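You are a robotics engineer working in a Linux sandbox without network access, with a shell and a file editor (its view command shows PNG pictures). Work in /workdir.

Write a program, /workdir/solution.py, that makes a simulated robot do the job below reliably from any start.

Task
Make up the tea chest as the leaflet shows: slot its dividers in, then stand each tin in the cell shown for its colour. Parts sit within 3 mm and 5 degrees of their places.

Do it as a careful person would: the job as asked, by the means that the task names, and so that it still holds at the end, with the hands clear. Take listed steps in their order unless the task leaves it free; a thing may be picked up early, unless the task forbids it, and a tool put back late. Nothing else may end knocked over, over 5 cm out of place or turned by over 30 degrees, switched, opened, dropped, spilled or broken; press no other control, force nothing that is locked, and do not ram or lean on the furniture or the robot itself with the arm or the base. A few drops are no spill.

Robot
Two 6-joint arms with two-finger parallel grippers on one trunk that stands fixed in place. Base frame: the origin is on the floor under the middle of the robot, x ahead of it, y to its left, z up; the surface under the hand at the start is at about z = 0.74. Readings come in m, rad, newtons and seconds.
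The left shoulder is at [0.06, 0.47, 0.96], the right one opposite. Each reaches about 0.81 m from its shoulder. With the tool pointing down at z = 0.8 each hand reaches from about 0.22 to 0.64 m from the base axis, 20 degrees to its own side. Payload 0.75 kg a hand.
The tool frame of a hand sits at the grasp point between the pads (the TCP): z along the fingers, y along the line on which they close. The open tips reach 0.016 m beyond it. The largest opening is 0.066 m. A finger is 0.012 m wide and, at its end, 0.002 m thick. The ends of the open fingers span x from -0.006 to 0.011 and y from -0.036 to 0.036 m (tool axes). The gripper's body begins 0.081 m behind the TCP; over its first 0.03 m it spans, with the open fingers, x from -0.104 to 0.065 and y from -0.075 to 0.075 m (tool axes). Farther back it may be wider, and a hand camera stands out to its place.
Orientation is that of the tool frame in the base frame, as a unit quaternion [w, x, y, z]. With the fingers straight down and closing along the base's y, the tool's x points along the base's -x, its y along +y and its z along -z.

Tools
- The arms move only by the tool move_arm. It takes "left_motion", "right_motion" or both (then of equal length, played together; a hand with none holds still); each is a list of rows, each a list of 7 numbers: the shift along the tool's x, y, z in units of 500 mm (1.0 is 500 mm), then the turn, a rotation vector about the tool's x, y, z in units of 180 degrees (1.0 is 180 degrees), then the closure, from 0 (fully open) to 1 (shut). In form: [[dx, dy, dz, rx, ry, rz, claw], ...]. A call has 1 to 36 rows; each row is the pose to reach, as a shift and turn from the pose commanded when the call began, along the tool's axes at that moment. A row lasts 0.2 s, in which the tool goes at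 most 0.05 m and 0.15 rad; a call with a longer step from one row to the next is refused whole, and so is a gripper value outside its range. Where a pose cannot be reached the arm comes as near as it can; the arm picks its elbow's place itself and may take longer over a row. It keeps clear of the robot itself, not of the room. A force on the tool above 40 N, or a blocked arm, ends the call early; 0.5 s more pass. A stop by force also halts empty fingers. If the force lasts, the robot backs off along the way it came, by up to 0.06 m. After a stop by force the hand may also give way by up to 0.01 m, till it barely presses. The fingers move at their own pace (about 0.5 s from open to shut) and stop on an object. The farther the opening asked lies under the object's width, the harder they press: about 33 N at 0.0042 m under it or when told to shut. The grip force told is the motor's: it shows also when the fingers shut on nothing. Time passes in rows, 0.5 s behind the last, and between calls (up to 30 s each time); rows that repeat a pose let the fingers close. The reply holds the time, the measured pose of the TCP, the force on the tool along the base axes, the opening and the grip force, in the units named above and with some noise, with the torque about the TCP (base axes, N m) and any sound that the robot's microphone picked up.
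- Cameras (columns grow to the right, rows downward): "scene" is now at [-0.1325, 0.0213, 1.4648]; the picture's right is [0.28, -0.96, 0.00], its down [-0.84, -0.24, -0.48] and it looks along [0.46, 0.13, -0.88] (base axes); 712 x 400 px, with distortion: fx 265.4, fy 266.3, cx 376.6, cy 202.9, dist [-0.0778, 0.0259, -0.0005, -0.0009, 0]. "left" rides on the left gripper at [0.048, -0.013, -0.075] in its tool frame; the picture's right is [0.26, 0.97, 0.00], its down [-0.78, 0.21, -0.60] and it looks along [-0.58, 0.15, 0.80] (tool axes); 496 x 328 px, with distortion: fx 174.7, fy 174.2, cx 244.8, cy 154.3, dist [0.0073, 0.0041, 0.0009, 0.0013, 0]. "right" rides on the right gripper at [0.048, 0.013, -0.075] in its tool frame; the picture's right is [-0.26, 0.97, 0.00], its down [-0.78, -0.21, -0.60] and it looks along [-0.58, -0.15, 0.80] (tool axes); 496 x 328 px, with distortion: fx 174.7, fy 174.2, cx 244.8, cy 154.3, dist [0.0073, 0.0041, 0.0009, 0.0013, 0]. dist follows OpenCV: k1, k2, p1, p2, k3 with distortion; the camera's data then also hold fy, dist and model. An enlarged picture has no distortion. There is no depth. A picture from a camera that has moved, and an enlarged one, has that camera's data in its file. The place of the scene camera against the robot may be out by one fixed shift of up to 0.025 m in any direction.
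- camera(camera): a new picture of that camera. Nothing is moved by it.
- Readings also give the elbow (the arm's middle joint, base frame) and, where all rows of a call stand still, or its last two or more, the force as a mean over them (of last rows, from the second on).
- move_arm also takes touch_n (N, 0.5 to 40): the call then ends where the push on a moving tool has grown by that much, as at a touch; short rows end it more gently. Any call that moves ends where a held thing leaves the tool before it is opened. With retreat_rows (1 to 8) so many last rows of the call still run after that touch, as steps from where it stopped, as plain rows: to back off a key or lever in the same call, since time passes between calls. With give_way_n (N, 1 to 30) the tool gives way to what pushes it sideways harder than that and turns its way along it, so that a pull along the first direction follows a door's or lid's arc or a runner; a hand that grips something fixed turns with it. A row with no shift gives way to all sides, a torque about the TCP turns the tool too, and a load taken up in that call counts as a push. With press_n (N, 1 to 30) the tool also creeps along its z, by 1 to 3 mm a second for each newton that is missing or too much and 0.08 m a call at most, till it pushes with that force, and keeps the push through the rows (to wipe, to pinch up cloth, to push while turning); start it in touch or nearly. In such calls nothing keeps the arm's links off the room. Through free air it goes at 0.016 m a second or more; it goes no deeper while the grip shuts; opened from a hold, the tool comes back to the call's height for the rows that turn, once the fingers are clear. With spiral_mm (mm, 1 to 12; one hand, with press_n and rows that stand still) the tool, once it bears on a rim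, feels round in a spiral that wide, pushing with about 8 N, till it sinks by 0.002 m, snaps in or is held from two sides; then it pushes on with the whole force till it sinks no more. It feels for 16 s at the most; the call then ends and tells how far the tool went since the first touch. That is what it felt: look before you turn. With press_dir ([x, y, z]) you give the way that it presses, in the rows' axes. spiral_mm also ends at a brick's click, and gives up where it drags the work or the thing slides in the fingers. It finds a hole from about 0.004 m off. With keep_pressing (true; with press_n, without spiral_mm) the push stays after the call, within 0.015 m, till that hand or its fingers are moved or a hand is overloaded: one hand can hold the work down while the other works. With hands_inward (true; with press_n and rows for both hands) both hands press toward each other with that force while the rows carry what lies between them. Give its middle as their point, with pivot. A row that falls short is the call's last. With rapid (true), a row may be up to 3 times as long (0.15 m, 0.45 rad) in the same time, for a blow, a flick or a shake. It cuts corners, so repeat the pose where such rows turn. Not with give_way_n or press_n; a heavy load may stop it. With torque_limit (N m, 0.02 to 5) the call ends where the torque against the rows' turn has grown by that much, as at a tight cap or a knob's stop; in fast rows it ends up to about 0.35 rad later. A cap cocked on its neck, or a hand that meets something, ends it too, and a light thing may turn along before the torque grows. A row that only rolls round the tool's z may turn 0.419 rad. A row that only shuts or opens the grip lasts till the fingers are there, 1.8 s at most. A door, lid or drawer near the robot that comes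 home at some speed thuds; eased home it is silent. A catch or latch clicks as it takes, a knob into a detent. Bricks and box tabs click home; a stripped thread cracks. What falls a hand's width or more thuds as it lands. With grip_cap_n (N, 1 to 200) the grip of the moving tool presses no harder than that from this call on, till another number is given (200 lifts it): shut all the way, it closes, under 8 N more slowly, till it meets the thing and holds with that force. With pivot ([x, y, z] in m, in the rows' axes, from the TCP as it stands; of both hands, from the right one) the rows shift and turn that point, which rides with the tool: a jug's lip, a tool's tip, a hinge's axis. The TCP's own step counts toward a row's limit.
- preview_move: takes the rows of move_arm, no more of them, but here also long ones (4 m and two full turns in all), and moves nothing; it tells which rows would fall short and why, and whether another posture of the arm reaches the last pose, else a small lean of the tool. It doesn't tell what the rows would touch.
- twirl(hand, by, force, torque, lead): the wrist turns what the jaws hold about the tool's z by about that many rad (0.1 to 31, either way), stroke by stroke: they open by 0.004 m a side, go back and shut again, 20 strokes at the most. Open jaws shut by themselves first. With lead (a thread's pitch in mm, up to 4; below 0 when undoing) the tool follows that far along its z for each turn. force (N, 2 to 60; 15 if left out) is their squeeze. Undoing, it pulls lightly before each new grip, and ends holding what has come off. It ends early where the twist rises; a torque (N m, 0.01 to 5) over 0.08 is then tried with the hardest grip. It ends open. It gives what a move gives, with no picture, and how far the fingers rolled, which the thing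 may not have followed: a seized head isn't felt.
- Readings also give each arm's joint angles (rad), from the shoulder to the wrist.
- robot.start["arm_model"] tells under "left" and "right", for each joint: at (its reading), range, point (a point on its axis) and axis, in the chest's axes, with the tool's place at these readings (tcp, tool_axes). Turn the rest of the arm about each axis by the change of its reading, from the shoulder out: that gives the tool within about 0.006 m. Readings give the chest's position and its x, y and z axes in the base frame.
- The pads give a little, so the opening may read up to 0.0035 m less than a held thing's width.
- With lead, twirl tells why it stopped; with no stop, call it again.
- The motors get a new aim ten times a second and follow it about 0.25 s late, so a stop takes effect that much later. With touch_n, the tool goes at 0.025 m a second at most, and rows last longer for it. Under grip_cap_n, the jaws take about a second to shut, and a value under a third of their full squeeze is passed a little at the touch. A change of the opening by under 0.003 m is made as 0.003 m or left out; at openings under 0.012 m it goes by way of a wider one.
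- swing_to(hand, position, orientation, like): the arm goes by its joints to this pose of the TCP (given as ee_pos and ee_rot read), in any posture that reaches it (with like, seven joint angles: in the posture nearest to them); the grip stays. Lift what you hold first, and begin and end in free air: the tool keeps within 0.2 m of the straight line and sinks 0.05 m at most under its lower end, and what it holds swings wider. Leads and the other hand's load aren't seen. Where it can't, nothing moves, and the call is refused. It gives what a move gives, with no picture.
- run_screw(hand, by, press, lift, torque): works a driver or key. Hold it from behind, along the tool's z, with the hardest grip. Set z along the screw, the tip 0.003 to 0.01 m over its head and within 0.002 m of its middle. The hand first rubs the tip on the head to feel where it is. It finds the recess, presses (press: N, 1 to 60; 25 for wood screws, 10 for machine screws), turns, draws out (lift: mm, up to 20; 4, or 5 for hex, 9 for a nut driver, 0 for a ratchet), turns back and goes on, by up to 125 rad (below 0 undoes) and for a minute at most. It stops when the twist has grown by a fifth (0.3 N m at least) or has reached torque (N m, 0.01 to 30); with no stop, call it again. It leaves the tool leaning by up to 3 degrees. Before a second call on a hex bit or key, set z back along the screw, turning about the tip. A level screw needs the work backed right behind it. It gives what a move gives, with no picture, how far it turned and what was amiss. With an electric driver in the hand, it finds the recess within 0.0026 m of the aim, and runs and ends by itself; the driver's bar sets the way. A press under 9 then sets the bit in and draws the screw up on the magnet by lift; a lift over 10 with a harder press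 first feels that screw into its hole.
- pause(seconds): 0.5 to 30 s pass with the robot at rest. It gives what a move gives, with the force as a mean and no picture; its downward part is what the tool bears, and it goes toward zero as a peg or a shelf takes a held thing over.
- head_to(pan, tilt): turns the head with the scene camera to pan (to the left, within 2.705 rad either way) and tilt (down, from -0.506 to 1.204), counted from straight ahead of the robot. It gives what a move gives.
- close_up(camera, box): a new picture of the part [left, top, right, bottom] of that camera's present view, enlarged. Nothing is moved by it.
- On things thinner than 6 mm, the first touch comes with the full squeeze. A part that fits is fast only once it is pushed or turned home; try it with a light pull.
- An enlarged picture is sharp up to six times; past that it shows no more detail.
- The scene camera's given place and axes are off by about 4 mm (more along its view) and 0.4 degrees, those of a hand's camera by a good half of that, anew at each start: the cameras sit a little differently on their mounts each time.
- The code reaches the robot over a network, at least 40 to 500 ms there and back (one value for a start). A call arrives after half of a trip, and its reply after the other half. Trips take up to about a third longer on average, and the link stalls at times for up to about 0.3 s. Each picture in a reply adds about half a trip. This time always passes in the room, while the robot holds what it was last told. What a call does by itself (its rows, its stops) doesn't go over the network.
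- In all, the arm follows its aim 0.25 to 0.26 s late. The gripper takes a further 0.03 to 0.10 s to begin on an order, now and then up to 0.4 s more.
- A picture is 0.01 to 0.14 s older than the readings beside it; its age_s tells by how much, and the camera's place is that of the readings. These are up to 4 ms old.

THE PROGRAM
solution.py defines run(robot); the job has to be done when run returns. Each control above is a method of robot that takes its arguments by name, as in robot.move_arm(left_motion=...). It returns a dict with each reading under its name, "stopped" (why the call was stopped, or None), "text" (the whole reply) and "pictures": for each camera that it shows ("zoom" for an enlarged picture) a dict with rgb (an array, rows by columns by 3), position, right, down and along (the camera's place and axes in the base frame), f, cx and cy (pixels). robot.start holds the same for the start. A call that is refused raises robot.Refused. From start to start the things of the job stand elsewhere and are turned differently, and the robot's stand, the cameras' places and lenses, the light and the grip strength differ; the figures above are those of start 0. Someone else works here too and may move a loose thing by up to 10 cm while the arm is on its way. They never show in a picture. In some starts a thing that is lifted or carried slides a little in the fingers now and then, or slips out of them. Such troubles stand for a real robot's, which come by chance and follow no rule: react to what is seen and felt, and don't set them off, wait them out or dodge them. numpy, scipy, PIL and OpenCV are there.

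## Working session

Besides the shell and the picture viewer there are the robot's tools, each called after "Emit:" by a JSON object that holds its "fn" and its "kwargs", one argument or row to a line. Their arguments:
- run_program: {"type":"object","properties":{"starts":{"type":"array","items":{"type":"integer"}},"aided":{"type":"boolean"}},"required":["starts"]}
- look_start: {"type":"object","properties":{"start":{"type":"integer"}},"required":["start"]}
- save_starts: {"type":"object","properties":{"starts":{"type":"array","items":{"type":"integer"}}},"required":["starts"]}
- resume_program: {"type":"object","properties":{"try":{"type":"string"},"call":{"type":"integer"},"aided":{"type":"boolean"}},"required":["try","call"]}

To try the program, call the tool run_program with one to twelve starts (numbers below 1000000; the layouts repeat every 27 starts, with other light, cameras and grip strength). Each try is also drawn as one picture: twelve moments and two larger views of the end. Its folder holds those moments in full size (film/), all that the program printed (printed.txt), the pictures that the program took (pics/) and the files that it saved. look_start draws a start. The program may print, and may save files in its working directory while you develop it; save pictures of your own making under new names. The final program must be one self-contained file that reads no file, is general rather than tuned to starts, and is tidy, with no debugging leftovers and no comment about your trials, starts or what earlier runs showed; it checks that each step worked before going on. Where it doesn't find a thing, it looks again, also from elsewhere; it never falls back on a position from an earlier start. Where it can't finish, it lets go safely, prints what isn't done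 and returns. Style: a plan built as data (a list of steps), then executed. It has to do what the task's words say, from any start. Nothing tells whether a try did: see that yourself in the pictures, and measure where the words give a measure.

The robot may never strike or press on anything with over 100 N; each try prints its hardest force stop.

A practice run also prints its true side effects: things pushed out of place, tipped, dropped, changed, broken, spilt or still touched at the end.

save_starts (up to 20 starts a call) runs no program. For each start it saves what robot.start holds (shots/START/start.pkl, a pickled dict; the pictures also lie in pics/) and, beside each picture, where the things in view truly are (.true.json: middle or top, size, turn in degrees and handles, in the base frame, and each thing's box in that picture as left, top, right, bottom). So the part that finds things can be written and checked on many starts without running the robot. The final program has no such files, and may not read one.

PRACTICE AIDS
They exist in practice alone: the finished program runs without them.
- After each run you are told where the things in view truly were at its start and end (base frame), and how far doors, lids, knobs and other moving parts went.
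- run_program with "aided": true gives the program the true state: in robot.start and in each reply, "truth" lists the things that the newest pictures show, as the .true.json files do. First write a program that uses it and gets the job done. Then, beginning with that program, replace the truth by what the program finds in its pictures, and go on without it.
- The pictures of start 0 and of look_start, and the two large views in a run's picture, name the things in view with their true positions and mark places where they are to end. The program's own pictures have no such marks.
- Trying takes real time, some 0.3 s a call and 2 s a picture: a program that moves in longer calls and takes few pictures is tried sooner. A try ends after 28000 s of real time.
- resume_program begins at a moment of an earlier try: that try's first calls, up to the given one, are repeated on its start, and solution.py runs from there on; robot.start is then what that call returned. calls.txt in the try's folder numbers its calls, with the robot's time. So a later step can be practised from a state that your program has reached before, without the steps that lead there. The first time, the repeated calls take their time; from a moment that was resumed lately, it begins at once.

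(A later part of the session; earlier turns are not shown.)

```bash
cd /workdir && cat src/a_head.py src/f_plan.py src/i_steps.py
```

```text
"""Make up the tea chest: slot the dividers in, then stand each tin in its cell."""
from collections import Counter, namedtuple
from contextlib import suppress
from functools import cached_property
from itertools import product

import cv2
import numpy as np
from numpy.lib.stride_tricks import sliding_window_view
from scipy.ndimage import gaussian_filter, gaussian_filter1d
from scipy.optimize import least_squares, linear_sum_assignment
from scipy.spatial import cKDTree
from scipy.spatial.transform import Rotation

MM = 0.001
DEG = np.pi / 180
X, Y, Z = np.eye(3)

# The parts. A part's origin is the middle of its underside; the chest's label faces its -y.
TABLE = 0.74
CHEST_L, CHEST_W, RIM, FLOOR = 0.224, 0.118, 0.0467, 0.0067
WALL, GROOVE_DEPTH, GROOVE_W, PITCH = 0.008, 0.003, 0.0048, 0.053
LONG_L, SHORT_L, BOARD_T, BOARD_H = 0.213, 0.107, 0.004, 0.040
STAND_SLOTS, STAND_FLOOR, STAND_H = (0.054, 0.018, -0.018, -0.054), 0.006, 0.018
TIN_R, LID_RING = 0.0226, 0.01925
TIN_SEAM, TIN_BAND, TIN_BRIM, TIN_H = 0.0013, 0.054, 0.0652, 0.066

# Colours of top faces, as they look beside a table top of neutral grey.
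GREY, BAMBOO, WALNUT, SLATE = (1.0, 1.0, 1.0), (1.15, 0.93, 0.64), (0.62, 0.45, 0.34), (0.49, 0.49, 0.53)
GOLD, SILVER, LIGHT_INK, DARK_INK = (1.2, 0.95, 0.5), (1.1, 1.1, 1.15), (1.5, 1.5, 1.5), (0.4, 0.35, 0.3)
TIN_COLOURS = {
    "black": (0.38, 0.38, 0.38), "blue": (0.50, 0.65, 1.04), "cream": (1.38, 1.31, 1.18),
    "green": (0.56, 0.88, 0.64), "orange": (1.44, 0.84, 0.53), "purple": (0.85, 0.62, 1.05),
    "red": (1.10, 0.54, 0.51), "yellow": (1.35, 1.10, 0.33),
}

# The hand, in its tool frame. Sections through a finger: z, least and most x, least and most y beyond the pad.
WIDEST = 0.066
PAD = np.array([3.5, 0, 12]) * MM
FINGER = np.array([
    (16, -1.3, 8.4, 0.1, 2.2), (-20, -13.9, 15.8, 3.5, 17.2), (-36, -23, 21, 3, 23), (-43, -28, 27, 3, 24),
    (-49, -30, 29, 3, 24), (-55, -27, 27, 3, 24), (-59, -22, 22, 3, 24), (-72, -22, 22, 3, 24),
]) * MM
HAND_BOXES = np.array([
    (-32, 32, -75, 75, -105, -72), (33, 66, -28, 28, -90, -60),
    (-104, -20, -25, 25, -135, -81), (-35, 35, -35, 35, -230, -105),
]) * MM


class Trouble(Exception):
    """A step did not come off as planned."""


# ---------------------------------------------------------------- geometry

def turn(vector):
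    return cv2.Rodrigues(np.array(vector, float))[0]


def turn_vector(matrix):
    return Rotation.from_matrix(matrix).as_rotvec()


def unit(v):
    return v / (np.linalg.norm(v, axis=-1, keepdims=True) + 1e-12)


def wrap(angle, period=2 * np.pi):
    return (angle + period / 2) % period - period / 2


class Pose:
    """A rigid transform; a @ b composes two, a(points) maps points."""

    def __init__(self, p=(0, 0, 0), R=None):
        self.p = np.array(p, float)
        self.R = np.eye(3) if R is None else np.array(R, float)

    def __matmul__(self, other):
        return Pose(self(other.p), self.R @ other.R)

    def __call__(self, points):
        return np.asarray(points, float) @ self.R.T + self.p

    def inv(self):
        return Pose(-self.p @ self.R, self.R.T)

    def shifted(self, by):
        return Pose(self.p + by, self.R)

    def turned(self, vector, about=None):
        about = self.p if about is None else about
        R = turn(vector)
        return Pose(about + R @ (self.p - about), R @ self.R)

    def towards(self, other, share):
        step = turn_vector(other.R @ self.R.T)
        return Pose(self.p + share * (other.p - self.p), turn(share * step) @ self.R)

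    def gap(self, other):
        """Distance and angle to another pose."""
        return np.linalg.norm(other.p - self.p), np.linalg.norm(turn_vector(other.R @ self.R.T))

    @property
    def yaw(self):
        return np.arctan2(self.R[1, 0], self.R[0, 0])

    @property
    def tilt(self):
        return np.arccos(np.clip(self.R[2, 2], -1, 1))


def on_table(x, y, yaw=0.0, height=0.0):
    return Pose((x, y, TABLE + height), turn(Z * yaw))


def spun(pose, angle):
    return pose @ Pose(R=turn(Z * angle))


def hand_axes(heading, lean=0.0):
    """Fingers down, camera looking along heading, tips leaning that way by lean."""
    return turn(Z * heading) @ turn(-Y * lean) @ np.diag([-1.0, 1.0, -1.0])


# ---------------------------------------------------------------- choosing grasps

Hold = namedtuple("Hold", "pose cost")

# An arm's way with a part; it closes in with the fingers that far open, from the side that back points to.
Leg = namedtuple("Leg", "cost arm hold source target opening back", defaults=[None] * 6)

# The holds in which a part is put in, those that only get it up from where it fell, those for a hand that has to
# pass it on; the turns about its z that leave it alike, and how much the fingers open to let it go.
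Handling = namedtuple("Handling", "holds makeshifts passing spins play")

LEANS = np.array([0, 10, 20, 29, 37, 46]) * DEG
ALL_ROUND = np.arange(24) * 15 * DEG
CARRY = FLOOR + TIN_H + 0.024
MEETING = np.array([0.35, 0, TABLE + 0.23])
ATTITUDES = Rotation.from_quat(np.random.default_rng(0).normal(size=(4000, 4))).as_matrix()


def hold_with(point, axes, cost):
    """A part's pose in the tool frame, with the pads at that point of it and the tool's axes as given."""
    return Hold(Pose(point - axes @ PAD, axes).inv(), cost)


def hold_at(point, lean, cost=0.0, heading=0.0):
    return hold_with(np.array(point), hand_axes(heading, lean), cost + (lean / (20 * DEG)) ** 2)


def divider_handling(shape, offsets):
    holds = [hold_at((x, 0, BOARD_H - 0.014), lean, cost) for x, cost in offsets for lean in LEANS[:5]]
    end, spots = shape.length / 2 - 0.012, [-0.082, -0.034, -0.022, 0.022, 0.034, 0.082]
    spots = [x for x in spots if abs(x) < end]
    borders = [((x, 0, z), inward) for x in spots for z, inward in ((BOARD_H - 0.012, 0), (0.012, np.pi))]
    borders += [((-side * end, 0, BOARD_H / 2), side * np.pi / 2) for side in (-1, 1)]
    by_faces = [hold_with(np.array(point), hand_axes(0, inward + lean), 1 + 2 * lean ** 2)
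                for point, inward in borders for lean in np.arange(-2, 3) * 25 * DEG]
    by_edges = [hold_with(np.array([x, depth, BOARD_H / 2]), turn(X * np.pi / 2) @ hand_axes(heading, lean),
                          cost + 10 * abs(x) + 12 * lean ** 2)
                for x in spots for depth, cost in ((0.004, 1), (-MM, 2)) for heading in (0, np.pi)
                for lean in np.arange(-3, 4) * 12 * DEG]
    passing = [hold for hold in by_faces if hold.pose.inv()(PAD)[2] < 0.6 * BOARD_H]
    return Handling(holds, by_faces + by_edges, passing, (0, np.pi), 0.012)


def chest_handling():
    x, y, z = (CHEST_L - WALL) / 2, (CHEST_W - WALL) / 2, RIM - 0.011
    walls = [((k * PITCH, side * y, z), 0, abs(k) / 2) for k in (-1.5, -0.5, 0.5, 1.5) for side in (-1, 1)]
    walls += [((side * x, k * PITCH, z), np.pi / 2, 1) for k in (-0.5, 0.5) for side in (-1, 1)]
    holds = [hold_at(point, lean, cost, heading + back)
             for point, heading, cost in walls for back in (0, np.pi) for lean in LEANS[:3]]
    return Handling(holds, [], [], (0,), 0.015)


def tin_handling():
    holds = [hold_at((min(0.012 * np.tan(lean) - 0.5 * MM, 0.006), 0, TIN_H - depth), lean, cost)
             for depth, cost in ((0.017, 0), (0.0125, 0.7)) for lean in LEANS]
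    makeshifts = [hold_with(np.array([0.004 * np.sin(lean), 0, height]), hand_axes(0, lean), 1 + cost)
                  for height, cost in ((0.016, 0), (0.028, 0.3), (0.05, 1)) for lean in wrap(ALL_ROUND)
                  if abs(lean) > 80 * DEG or height > 0.02 and abs(lean) > 40 * DEG]
    return Handling(holds, makeshifts, holds, ALL_ROUND, 0.009)


HANDLING = {LONG: divider_handling(LONG, [(-0.015, 0), (0.015, 0), (-0.035, 0.7), (0.035, 0.7)]),
            SHORT: divider_handling(SHORT, [(-0.022, 0), (0.024, 0.2), (-0.031, 0.7), (0.036, 0.7)]),
            CHEST: chest_handling(), **dict.fromkeys(TINS.values(), tin_handling())}


def span(shape, hold):
    """How far apart the fingers stand on a part that is held so."""
    return WALL + MM if shape is CHEST else np.ptp(shape.hull[:, np.abs(hold.R[1]).argmax()])


def carried(shape, pose):
    """The pose of a part lifted to where it passes over everything."""
    return pose.shifted(Z * max(TABLE + CARRY - pose(shape.hull)[:, 2].min(), 0))


def stance(arm, shape, pose, hold, obstacles, opening=None, margin=1.0, spins=None):
    """The easiest of a part's like poses for the arm to hold it in, with its cost."""
    best, points = (np.inf, None), hand_points(opening or span(shape, hold) + HANDLING[shape].play)
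    options = [spun(pose, spin) for spin in (HANDLING[shape].spins if spins is None else spins)]
    for option in sorted(options, key=lambda option: arm.chain.stretch(option @ hold.inv())):
        low, high = option @ hold.inv(), carried(shape, option) @ hold.inv()
        cost = arm.strain(high, margin) if abs(low.R[2, 1]) < 0.2 and low.R[2, 2] < -0.55 else np.inf
        if cost < best[0] and np.isfinite(arm.strain(low, margin)):
            room = min(clearance(tool(points), obstacles) for tool in (low, high)) + 0.003 * (1 - margin)
            if room > MM and cost + 4 * MM / room < best[0]:
                best = cost + 4 * MM / room, option
    return best


def best_leg(arms, shape, source, target, obstacles, contents=()):
    """The easiest way for one arm to take an upright part, with its contents, from source to target."""
    handling, best = HANDLING[shape], Leg(np.inf)
    in_cell = isinstance(shape, Tin) and FLOOR / 2 < source.p[2] - TABLE < RIM - 0.01
    opening = min(span(shape, handling.holds[0].pose) + (handling.play if in_cell else 0.021), WIDEST)
    for hold in sorted(handling.holds, key=lambda hold: hold.cost):
        if contents and clearance((source @ hold.pose.inv())(hand_points(opening)), contents) < 0.003:
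            continue
        for arm in arms:
            if hold.cost < best.cost:
                taking, start = stance(arm, shape, source, hold.pose, obstacles, opening)
                if hold.cost + taking < best.cost:
                    leaving, end = stance(arm, shape, target, hold.pose, obstacles)
                    if hold.cost + taking + leaving < best.cost:
                        best = Leg(hold.cost + taking + leaving, arm, hold.pose, start, end, opening, Z)
    return best


def head_on_room(tool, opening, obstacles):
    """The least room that the hand has while it closes in along its fingers."""
    points = hand_points(opening)
    return min(clearance(tool(points - Z * back), obstacles) for back in (0.004, 0.02, 0.045, 0.08))


def meeting(giver, taker, shape, hold, target, obstacles):
    """The pose in which one hand best holds a part up for the other, and that one's leg from there."""
    handling, part = HANDLING[shape], Pose(MEETING)
    opening = min(span(shape, handling.holds[0].pose) + 0.021, WIDEST)
    giving, pairs = [Body(hand_shape(span(shape, hold) + handling.play), part @ hold.inv())], []
    holds = [Hold(pose, cost + stance(taker, shape, target, pose, obstacles)[0]) for pose, cost in handling.holds]
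    for own, cost in [hold for hold in holds if hold.cost < 12] or [(pose, cost + 5) for pose, cost in handling.passing]:
        rooms = [(head_on_room(spun(part, spin) @ own.inv(), opening, giving), spin) for spin in handling.spins]
        pairs += [(cost + 0.04 / room, own, spin) for room, spin in rooms if room > 0.007]
    best = None, Leg(np.inf)
    for cost, own, spin in sorted(pairs, key=lambda pair: pair[0])[:10]:
        tools = {giver: hold.inv(), taker: spun(Pose(), spin) @ own.inv()}
        astray = sum(np.linalg.norm(ATTITUDES @ (tool(arm.chain.wrist) - shape.centre)
                                    - [-0.03, 0.25 * arm.chain.shoulder[1], 0.15], axis=1) ** 2 for arm, tool in tools.items())
        for k in np.argsort(astray)[:12]:
            offer = Pose(MEETING - ATTITUDES[k] @ shape.centre, ATTITUDES[k])
            total = cost + 50 * astray[k] + sum(arm.strain(offer @ tool @ Pose(-Z * back)) / 2
                                                for arm, tool in tools.items() for back in (0, 0.1))
            if total < best[1].cost:
                best = offer, Leg(total, taker, own, spun(offer, spin), target, opening, -(offer @ tools[taker]).R[:, 2])
    return best


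def rescue_leg(arms, shape, source, target, obstacles):
    """The easiest way to get a part up from however it lies, in a hold from which it can go on."""
    handling, options = HANDLING[shape], []
    for hold, spin in product(handling.holds + handling.makeshifts, handling.spins):
        part = spun(source, spin)
        tool, opening = part @ hold.pose.inv(), span(shape, hold.pose) + 0.013
        if tool.R[2, 2] < -np.cos(52 * DEG) and tool(hand_points(opening))[:, 2].min() > TABLE - 0.003:
            room = head_on_room(tool, opening, obstacles)
            for arm in arms if room > MM else ():
                cost = max(arm.strain(pose) for pose in (tool, tool @ Pose(-Z * 0.07), tool.shifted(Z * 0.07)))
                cost += hold.cost + 4 * MM / room + 4 * tool.R[2, 1] ** 2
                options.append(Leg(cost, arm, hold.pose, part, target, opening, -tool.R[:, 2]))
    best, tried = Leg(np.inf), set()
    for leg in sorted(options, key=lambda leg: leg.cost):
        if leg.cost + 3 < best.cost and (leg.arm, leg.hold) not in tried and len(tried) < 30:
            tried.add((leg.arm, leg.hold))
            onward = stance(leg.arm, shape, target, leg.hold, obstacles)[0]
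            if onward == np.inf and isinstance(shape, Tin) and any(leg.hold is hold.pose for hold in handling.holds):
                onward = 8.0
            for taker in arms:
                if onward == np.inf and taker is not leg.arm:
                    onward = meeting(leg.arm, taker, shape, leg.hold, target, obstacles)[1].cost
            best = min(best, leg._replace(cost=leg.cost + onward / 3), key=lambda leg: leg.cost)
    return best


def free_spots(arms, near, obstacles, count=3):
    """Clear places on the table that these arms reach with ease."""
    spots = GRID[40:170:5, 60:380:5].reshape(-1, 3)
    room = np.min([shape.distance(pose.inv()(spots + Z * height))
                   for shape, pose in obstacles for height in (0.015, 0.06)], axis=0)
    far = np.max([np.linalg.norm((spots - arm.chain.shoulder)[:, :2], axis=1) for arm in arms], axis=0)
    cost = np.maximum(far, 0.5) + 0.15 * np.linalg.norm(spots - near, axis=1) - 0.7 * np.minimum(room, 0.075)
    chosen = []
    for k in np.argsort(cost):
        if room[k] > TIN_R + 0.02 and all(np.linalg.norm(spots[k] - spot.p) > 0.06 for spot in chosen):
            chosen.append(Pose(spots[k]))
        if len(chosen) == count:
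            break
    return chosen


def first_leg(arms, shape, source, target, obstacles):
    """The way straight to the target or, where that is too hard, the way to a stop on the table."""
    best = best_leg(arms, shape, source, target, obstacles)
    if best.cost > 5.5 and isinstance(shape, Tin):
        for first in arms:
            for second in arms:
                for spot in free_spots((first, second), target.p, obstacles):
                    leg = best_leg([first], shape, source, spot, obstacles)
                    if leg.cost + 2 < best.cost:
                        total = leg.cost + 2 + best_leg([second], shape, spot, target, obstacles).cost
                        best = leg._replace(cost=total) if total < best.cost else best
    return best


def hardship(arms, shape, place, chests):
    """For each pose of the chest, how hard the place in it is to reach."""
    handling = HANDLING[shape]
    spins = (np.arange(4) * 90 + [[30], [45], [60]]).ravel() * DEG if isinstance(shape, Tin) else handling.spins
    raised = place.shifted(Z * (CARRY - place.p[2]))
    wrists = np.array([(spun(raised, spin) @ hold.pose.inv())(arms[0].chain.wrist)
                       for hold in handling.holds for spin in spins])
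    costs = np.repeat([hold.cost for hold in handling.holds], len(spins))
    shoulders = np.array([[chest.inv()(arm.chain.shoulder) for arm in arms] for chest in chests])
    stretch = np.linalg.norm(shoulders[:, :, None] - wrists, axis=3)
    return (costs + reach_cost(stretch)).min((1, 2))


def chest_shift(arms, chest, tasks, contents, obstacles):
    """A short way to draw the chest to where all tasks (arms, shape, place) are within easy reach."""
    steps = np.arange(-8, 9) * 0.014
    moves = np.stack(np.meshgrid(steps, steps, np.arange(-6, 7) * 8 * DEG), -1).reshape(-1, 3)
    chests = [chest.turned(Z * angle).shifted((dx, dy, 0)) for dx, dy, angle in moves]
    far, angle = np.hypot(moves[:, 0], moves[:, 1]), np.abs(moves[:, 2])
    cost = far / 0.015 + angle / (12 * DEG) + 10 * ((far > 0.045) | (angle > 25 * DEG))
    for hands, shape, place in tasks:
        hard = hardship(hands, shape, place, chests)
        cost += 0.2 * hard + 3 * np.maximum(hard - (4 if isinstance(shape, Tin) else 2), 0)
    staying = cost[len(cost) // 2]
    shell = np.vstack([box_points(np.array([-CHEST_L, CHEST_L, -CHEST_W, CHEST_W, z, z]) / 2, 0.008) for z in (0.03, 0.08)])
    room = min(0.012, clearance(chest(shell), obstacles) - MM)
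    for k in np.argsort(cost)[:600]:
        way = [chest.towards(chests[k], share) for share in np.linspace(0.15, 1, 7)]
        if cost[k] < staying and all(clearance(pose(shell), obstacles) > room for pose in way):
            leg = best_leg(arms, CHEST, chest, chests[k], obstacles, contents)
            if leg.arm and all(clearance((pose @ leg.hold.inv())(hand_points(WALL)), obstacles) > 0.004 for pose in way):
                return leg
    return None
# ---------------------------------------------------------------- the plan

# Where a step is needed, the steps after it have to wait for it.
Step = namedtuple("Step", "title action arguments needed")
TRIES, ROUNDS = 5, 3

PREPARATION = [Step("find the chest", Job.take_bearings, (), True),
               Step("read the leaflet", Job.read_leaflet, (), True),
               Step("find the dividers and the tins", Job.survey, (), True),
               Step("bring the chest within reach", Job.shift_chest, (), False)]
STAND_DOWN = Step("take the hands away", Job.stand_down, (), False)


def slotting(job):
    """The leaflet's steps for the dividers that are not in yet, the long one first."""
    return [Step(f"slot in the {name}", Job.put_in, (name,), SHAPES[name] is LONG)
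            for name in DIVIDERS if name not in job.fitted]


def filling(job):
    """The leaflet's steps for the tins that are not in yet, those with the cells hardest to reach first."""
    tins = [name for name in TIN_NAMES if name not in job.fitted]
    if set(tins) <= set(job.places):
        tins.sort(key=lambda name: -hardship(job.arms, SHAPES[name], job.places[name], [job.chest])[0])
    return [Step(f"stand the {name} in its cell", Job.put_in, (name,), False) for name in tins]


STAGES = [(slotting, Step("look the dividers over", Job.inspect, (DIVIDERS,), False)),
          (filling, Step("look the tins over", Job.inspect, (TIN_NAMES,), False))]


def attempt(job, step):
    """Does a step, trying it again after trouble; tells whether it worked."""
    for number in range(TRIES):
        try:
            if number:
                job.recover()
            step.action(job, *step.arguments)
            return True
        except (Trouble, job.robot.Refused) as trouble:
            job.reasons[step.title] = str(trouble)
    if step is not STAND_DOWN:
        attempt(job, STAND_DOWN)
    return False


def carry_out(job, steps):
    """Does the steps in turn, up to a needed one that fails; gives the steps that are left."""
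    for number, step in enumerate(steps):
        if not attempt(job, step) and step.needed:
            return steps[number:]
    return []


def run(robot):
    job = Job(robot)
    left = carry_out(job, PREPARATION)
    for steps, check in STAGES:
        for _ in range(ROUNDS):
            if steps(job) and not left:
                carry_out(job, steps(job) + [check])
        left += steps(job)
    if not attempt(job, STAND_DOWN):
        left.append(STAND_DOWN)
    for step in left:
        print(f"Not done: {step.title} ({job.reasons.get(step.title, 'it has to wait for an earlier step')}).")
```

```bash
cd /workdir && cat src/h_job.py
```

```text
# ---------------------------------------------------------------- the work of the hands

class Job(Lookout):
    """The things that can be done on the table."""

    # ------------------------------------------------------------ taking and carrying

    def bring(self, arm, pose):
        """Carries the held part to above a pose."""
        self.go(arm, arm.within_reach(carried(SHAPES[arm.held], pose) @ arm.hold.inv()))

    def hover(self, shape, leg):
        """Brings the open hand to where it is to close in from."""
        arm, goal = leg.arm, leg.source @ leg.hold.inv()
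        lowest = max(TABLE + CARRY, leg.source(shape.hull)[:, 2].max() + 0.025)
        rise = max(0.055, lowest - goal(hand_points(WIDEST))[:, 2].min())
        arm.claw = 0.0
        self.go(arm, arm.within_reach(goal.shifted(leg.back * rise / leg.back[2])))

    def close_on(self, name, part, leg):
        """Brings the fingers round a part and shuts them."""
        arm, shape, goal = leg.arm, SHAPES[name], part @ leg.hold.inv()
        arm.follow(goal.shifted(leg.back * 0.02), goal.shifted(leg.back * 0.006), pace=0.005)
        arm.follow(goal, pace=0.003, free=leg.back[2] == 1)
        if np.linalg.norm(arm.tool.p - goal.p) > 0.007:
            raise Trouble(f"the fingers did not get round the {name}")
        arm.grip(0.0)
        arm.held, arm.width, arm.source = name, span(shape, leg.hold), part
        arm.hold = leg.hold if shape is CHEST else squared(shape, arm.tool.inv() @ part)
        arm.check_grip()

    def grasp(self, name, leg, hands=()):
        """Closes in on a part, looking at it twice on the way, and grips it."""
        arm, shape = leg.arm, SHAPES[name]
        self.loose[name] = Body(shape, leg.source)
        view, blur = arm.look(), anywhere(arm.tool.p, 1.2 * MM, 0.3 * DEG)
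        if name in self.racked():
            self.sight_stand(view, blur)
        goal = self.sight_loose(view, name, blur, 0.2, hands) @ leg.hold.inv()
        proud = min(((leg.source(shape.hull) - goal(PAD)) @ leg.back).max(), 0.028)
        arm.grip(leg.opening)
        arm.follow(*[goal.shifted(leg.back * gap) for gap in (0.045, proud + 0.012)], pace=0.008)
        self.close_on(name, self.sight_loose(arm.look(), name, blur / 2, 0.2, hands), leg)
        del self.loose[name]

    def take(self, name, leg):
        """Grips a part, and lifts it unless it only has to be set right."""
        self.misses[name] += 1
        self.hover(SHAPES[name], leg)
        self.grasp(name, leg)
        self.misses[name] = 0
        if not self.under_way(leg.arm):
            self.lift(leg.arm)

    def hand_over(self, giver, offer, leg):
        """Passes the held part to the other hand in the air."""
        name, taker = giver.held, leg.arm
        giver.rise(max(MEETING[2] - giver.tool.p[2], 0.01))
        giver.travel(offer @ giver.hold.inv())
        self.check_hold(giver)
        leg = leg._replace(source=giver.tool @ giver.hold @ offer.inv() @ leg.source)
        goal, taker.claw = leg.source @ leg.hold.inv(), 0.0
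        taker.travel(goal.shifted(leg.back * 0.12))
        taker.follow(goal.shifted(leg.back * 0.065))
        try:
            self.grasp(name, leg, [giver.hand])
        finally:
            self.loose.pop(name, None)
            spare = giver if taker.held else taker
            spare.held = None
            spare.grip(WIDEST if spare is taker else giver.width + HANDLING[SHAPES[name]].play)
            spare.back_off(0.08)
        giver.park()
        self.check_hold(taker)

    def under_way(self, arm):
        return begun(SHAPES[arm.held], (self.chest @ self.places[arm.held]).inv() @ arm.tool @ arm.hold)

    def lift(self, arm):
        """Lifts the part a little to try the hold, and then to where it passes over everything."""
        name, taken, source = arm.held, arm.hold, arm.source
        arm.rise(0.02, pace=0.004, free=False)
        self.check_hold(arm)
        part, slid = arm.tool @ arm.hold, np.linalg.norm(arm.hold.inv()(PAD) - taken.inv()(PAD))
        if slid > 0.012 or source.tilt < 3 * DEG and (slid > 0.006 or taken.gap(arm.hold)[1] > 7 * DEG):
            self.release_at(arm, part.shifted(Z * (source.p - part.p)))
            raise Trouble(f"the {name} slid in the fingers")
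        arm.rise(carried(SHAPES[name], part).p[2] - part.p[2])

    def let_go(self, arm):
        arm.grip(arm.width + HANDLING[SHAPES[arm.held]].play)
        arm.held = None
        arm.rise(0.025, pace=0.005, free=False)
        arm.rise(0.03)

    def release_at(self, arm, pose):
        """Lowers the held part till it stands at a pose, and leaves it there."""
        arm.follow(pose.shifted(-Z * MM) @ arm.hold.inv(), pace=0.002, free=False)
        self.loose[arm.held] = Body(SHAPES[arm.held], pose)
        self.let_go(arm)

    def set_down(self, arm, spot):
        self.bring(arm, spot)
        self.check_hold(arm)
        arm.follow(spot.shifted(Z * 0.014) @ arm.hold.inv())
        self.release_at(arm, spot)

    def put_aside(self, arm):
        """Stands the held part on a clear spot of the table or, where its hold forbids that, lays it back."""
        shape, obstacles = SHAPES[arm.held], self.everything()
        waist = np.linspace(-X, X, 12) * shape.hull[:, 0].max() + Z * 0.025
        for spot in free_spots([arm], arm.tool.p, obstacles, count=12):
            spins = [spin for spin in ALL_ROUND if clearance(spun(spot, spin)(waist), obstacles) > 0.012]
            pose = stance(arm, shape, spot, arm.hold, obstacles, margin=0.5, spins=spins)[1]
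            if pose:
                return self.set_down(arm, pose)
        if arm.source(shape.hull)[:, 2].min() > TABLE + CARRY:
            raise Trouble(f"there is no room to put the {arm.held} down")
        self.set_down(arm, arm.source)

    def chest_leg(self):
        """The way to draw the chest to where the places still empty can be reached, if that is needed."""
        tasks = []
        for name in self.missing():
            hands = [arm for arm in self.arms if name not in self.racked() or
                     hardship([arm], SHAPES[name], Pose(), [self.loose[name].pose])[0] < 4]
            tasks.append((hands or self.arms, SHAPES[name], self.places[name]))
        if all(hardship(*task, [self.chest])[0] < (7 if isinstance(task[1], Tin) else 4) for task in tasks):
            return None
        return chest_shift(self.arms, self.chest, tasks, self.inside(self.chest), self.others())

    def shift_chest(self):
        """Takes the chest by a wall and draws it within reach; tells whether it did."""
        self.survey()
        leg = self.chest_leg()
        if not leg:
            return False
        arm = leg.arm
        self.hover(CHEST, leg)
        doubt = np.vstack([anywhere(arm.tool.p, 1.2 * MM, 0.3 * DEG), along_table(self.chest.p, MM, 0.3 * DEG)])
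        chest = self.sight_chest(arm.look(), self.chest, doubt).pose
        arm.grip(leg.opening)
        try:
            self.close_on("chest", chest, leg)
            arm.follow(leg.target @ self.chest.inv() @ arm.tool, pace=0.004, free=False)
            self.chest = leg.target
        finally:
            arm.held, arm.width = "chest", WALL
            self.let_go(arm)
        self.survey()
        if self.chest.gap(leg.target)[0] > 0.015:
            raise Trouble("the chest did not come along")
        return True

    def fetch(self, name):
        """Picks a part up, by way of a stop on the table where no arm reaches both it and its place."""
        for attempt in range(4):
            self.survey()
            self.locate(name)
            if name in self.fitted:
                return None
            shape, source = self.loose[name]
            free = [arm for arm in self.arms if not arm.held]
            errand = (free, shape, source, self.chest @ self.places[name], self.everything(name))
            leg = Leg(np.inf)
            if source.tilt < 8 * DEG:
                leg = first_leg(*errand)
                if attempt == 0 and leg.cost > 14 and self.shift_chest():
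                    continue
            if not leg.arm:
                leg = rescue_leg(*errand)
            if not leg.arm:
                break
            self.take(name, leg)
            if leg.target.p[2] > TABLE + FLOOR / 2:
                return leg.arm
            self.set_down(leg.arm, leg.target)
        raise Trouble(f"no arm has a clear way to bring the {name} to its place")

    # ------------------------------------------------------------ putting in

    def post_watcher(self, arm, place):
        """Brings the free hand to where its camera sees the side of the part that is to go in there."""
        watcher, point = self.partner(arm), place.p + Z * 0.04
        busy = cKDTree(np.vstack([(pose @ arm.hold.inv())(hand_points(WIDEST)) for pose in (place, carried(SHAPES[arm.held], place))]))
        toward, options = np.sign(point[1] - watcher.chain.shoulder[1]), []
        for heading, slant, distance in product(np.arange(30, 151, 15) * DEG, (62 * DEG, 52 * DEG), (0.28, 0.34, 0.42)):
            pose = watcher.facing(point, toward * heading, slant, distance)
            cost, points = watcher.strain(pose), pose(hand_points(WIDEST))
            if np.isfinite(cost) and clearance(points, self.everything(), 0.03) > 0.025 and busy.query(points)[0].min() > 0.06:
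                edge_on = abs(hand_axes(toward * heading)[:, 0] @ place.R[:, 0])
                options.append((cost + 5 * edge_on ** 2 + 10 * distance - 3 * slant, pose))
        if options:
            watcher.claw = 0.0
            watcher.travel(min(options, key=lambda option: option[0])[1])

    def press_home(self, arm, home):
        """Pushes the part straight down from where it is; tells whether it got to its seat."""
        for share in (0.3, 0.4, 0.6, 1.0):
            goal = Pose(arm.tool.p + Z * share * (home.p[2] - MM - arm.tool.p[2]), home.R)
            arm.follow(goal, pace=0.003, free=False)
            if arm.tool.p[2] - goal.p[2] > 0.0045:
                return False
        return True

    def slot(self, arm, place):
        """Lowers one end of the divider into its groove, then the other, and pushes it home."""
        length, end = SHAPES[arm.held].length, np.sign(arm.hold.inv()(PAD)[0])
        corner, rise = X * end * length / 2, np.sqrt(length * 0.6 * MM)
        aside, askew, push, swept, stuck = np.zeros(3), 0.0, 2.3 * MM, False, 0

        def tool(depth, gap, tilt=rise / length):
            """The near corner that deep in its groove, that far from the groove's back, the far one raised."""
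            shift = X * end * (0.5 * MM - gap - max(depth, 0) * tilt) + Z * (BOARD_H - depth)
            return seat @ Pose().turned(Y * end * tilt + Z * askew, corner).shifted(shift) @ arm.hold.inv()

        self.post_watcher(arm, self.chest @ place)
        for number in range(18):
            seat = self.observe(arm, place, loose=number == 0)
            near, far = (seat.inv() @ arm.tool @ arm.hold)([corner, -corner])
            near_depth, far_depth = BOARD_H - near[2], BOARD_H - far[2]
            if min(near_depth, far_depth) > BOARD_H - 2 * MM:
                return
            if stuck > 3:
                break
            if near_depth < -0.025:
                arm.follow(tool(-0.015, 1.5 * MM))
            elif stuck % 2 and min(near_depth, far_depth) < 0.016:
                arm.rise(max(near_depth, far_depth) + 0.014, pace=0.003, free=False)
                aside, askew, push, swept, stuck = np.zeros(3), 0.0, 2.3 * MM, False, stuck + 1
            elif near_depth < 1.8 * MM or abs(near[1]) > 1.3 * MM and near_depth < 0.008:
                if near_depth > -0.003:
                    aside[:2] -= 0.6 * (near - corner + X * end * MM)[:2]
                    arm.follow(tool(-0.012, 1.5 * MM), pace=0.004, free=False)
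                for depth, free in ((-0.003, True), (0.004, False)):
                    arm.follow(tool(depth, 1.5 * MM).shifted(seat.R @ aside), pace=0.002, free=free)
            elif far_depth < 1.8 * MM:
                on_rim, steep = far_depth > -MM, near_depth - far_depth > 1.6 * rise
                if on_rim and abs(far[0]) < length / 2 + 0.8 * MM and not swept and not steep:
                    for share in (0.7, 1.6):
                        askew = share * end * np.copysign(max(abs(far[1]), MM), far[1]) / length
                        arm.follow(tool(rise + 0.0045, -push), pace=0.001, free=False)
                    askew, swept = askew / 4, True
                    continue
                if on_rim:
                    push, swept = min(push + 0.7 * MM, 4.5 * MM), False
                    arm.follow(tool(0.0055, 0), pace=0.003, free=False)
                arm.follow(tool(0.005, -push), tool(rise + 0.0045, -push), pace=0.001, free=False)
            else:
                askew = 0.0
                arm.follow(tool(0.7 * max(near_depth, far_depth) + 0.3 * min(near_depth, far_depth), 0.5 * MM, 0),
                           pace=0.002, free=False)
                stuck += not self.press_home(arm, tool(BOARD_H, 0.5 * MM, 0))
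        raise Trouble(f"the {arm.held} does not go in")

    def lower(self, arm, place):
        """Lowers the tin into its cell; where it meets an edge, lifts it, looks and tries a little aside."""
        def tool(height):
            return seat.shifted(Z * height + aside) @ arm.hold.inv()

        for aside in np.array([(0, 0, 0), (0, 0, 0), (1, 1, 0), (-1, -1, 0), (1, -1, 0), (-1, 1, 0), (0, 0, 0)]) * MM:
            seat = self.observe(arm, place, loose=True)
            height = (seat.inv() @ arm.tool @ arm.hold).p[2]
            if height < 0.008:
                return self.centre(arm, seat)
            arm.follow(tool(np.clip(height, BOARD_H + 0.011, BOARD_H + 0.03)), tool(BOARD_H + 0.011), pace=0.007)
            arm.follow(tool(BOARD_H + 0.004), pace=0.003)
            arm.follow(tool(BOARD_H - 0.007), pace=0.002, free=False)
            if arm.tool.p[2] - tool(BOARD_H - 0.007).p[2] > 0.0035 or not self.press_home(arm, tool(0.005)):
                arm.rise(tool(BOARD_H + 0.015).p[2] - arm.tool.p[2], pace=0.005, free=False)
                if self.partner(arm).resting:
                    self.post_watcher(arm, seat)
        raise Trouble(f"the {arm.held} does not go in")

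    def centre(self, arm, seat):
        """Stands the tin on the floor of its cell, again and again till it is in the middle."""
        aside = np.zeros(3)
        for near_enough in np.linspace(0.7, 1.4, 8) * MM:
            for height in (0.005, -0.5 * MM):
                arm.follow(seat.shifted(aside + Z * height) @ arm.hold.inv(), pace=0.002, free=False)
            miss = ((arm.tool @ arm.hold)(Tin.centre) - seat(Tin.centre)) * [1, 1, 0]
            if np.linalg.norm(miss) < near_enough:
                return
            aside = 0.8 * aside - 0.5 * miss

    def confirm(self, arm, name):
        """Checks with the hand's camera that the part sits in its place."""
        arm.grip(WIDEST)
        view, part = arm.look(), Body(SHAPES[name], self.chest @ self.places[name])
        chest = self.sight_chest(view, self.chest, anywhere(arm.tool.p, 1.5 * MM, 0.3 * DEG), [part]).pose
        if not seated(part.shape, self.sight_placed(view, name, chest), slack=MM):
            raise Trouble(f"the {name} is not seated")
        self.fitted[name] = Body(part.shape, self.places[name])

    def line_up(self, arm, place):
        """Brings the held part to above its place, by way of the other hand if need be; gives the arm and the pose."""
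        name, shape, obstacles = arm.held, SHAPES[arm.held], self.everything()
        for _ in range(4):
            target = stance(arm, shape, place, arm.hold, obstacles, margin=0.2)[1]
            if target:
                self.bring(arm, target)
                fell = name not in DIVIDERS and arm.source.tilt > 3 * DEG
                if not fell or right_way_round([arm.look()], arm.tool @ arm.hold, []) > -0.15:
                    return arm, target
                arm.hold, arm.source = end_for_end(shape, arm.hold), end_for_end(shape, arm.source)
            offer, leg = meeting(arm, self.partner(arm), shape, arm.hold, place, obstacles)
            if not leg.arm or leg.arm.held:
                break
            self.hand_over(arm, offer, leg)
            arm = leg.arm
        self.put_aside(arm)
        raise Trouble(f"the {name} cannot go in as it was held")

    def put_in(self, name):
        arm = next((arm for arm in self.arms if arm.held == name), None) or self.fetch(name)
        if name in self.fitted:
            return
        place = self.chest @ self.places[name]
        if self.under_way(arm):
            spin = (place.inv() @ arm.tool @ arm.hold).yaw
            target = spun(place, np.pi * round(spin / np.pi) if name in DIVIDERS else spin)
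        else:
            arm, target = self.line_up(arm, place)
        (self.slot if name in DIVIDERS else self.lower)(arm, self.chest.inv() @ target)
        self.let_go(arm)
        self.confirm(arm, name)

    # ------------------------------------------------------------ when something has gone wrong

    def lift_hands(self):
        for arm in self.arms:
            if not arm.resting:
                with suppress(Trouble):
                    arm.check_grip()
                if arm.held and self.under_way(arm) and (arm.tool @ arm.hold).p[2] < TABLE + FLOOR + 0.006:
                    self.let_go(arm)
                if not arm.held and arm.claw == 1:
                    arm.grip(min(arm.opening + 0.012, WIDEST))
                arm.rise(max(0.002, TABLE + CARRY + TIN_H - arm.tool.p[2]), pace=0.006, free=False)

    def recover(self):
        """Gets the hands clear and, if one still holds a part, looks at the table afresh."""
        self.lift_hands()
        if any(arm.held for arm in self.arms):
            self.survey()

    def stand_down(self):
        """Leaves both hands empty and out of the way."""
        self.recover()
        for arm in self.arms:
            if arm.held:
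                self.put_aside(arm)
            arm.park()
```

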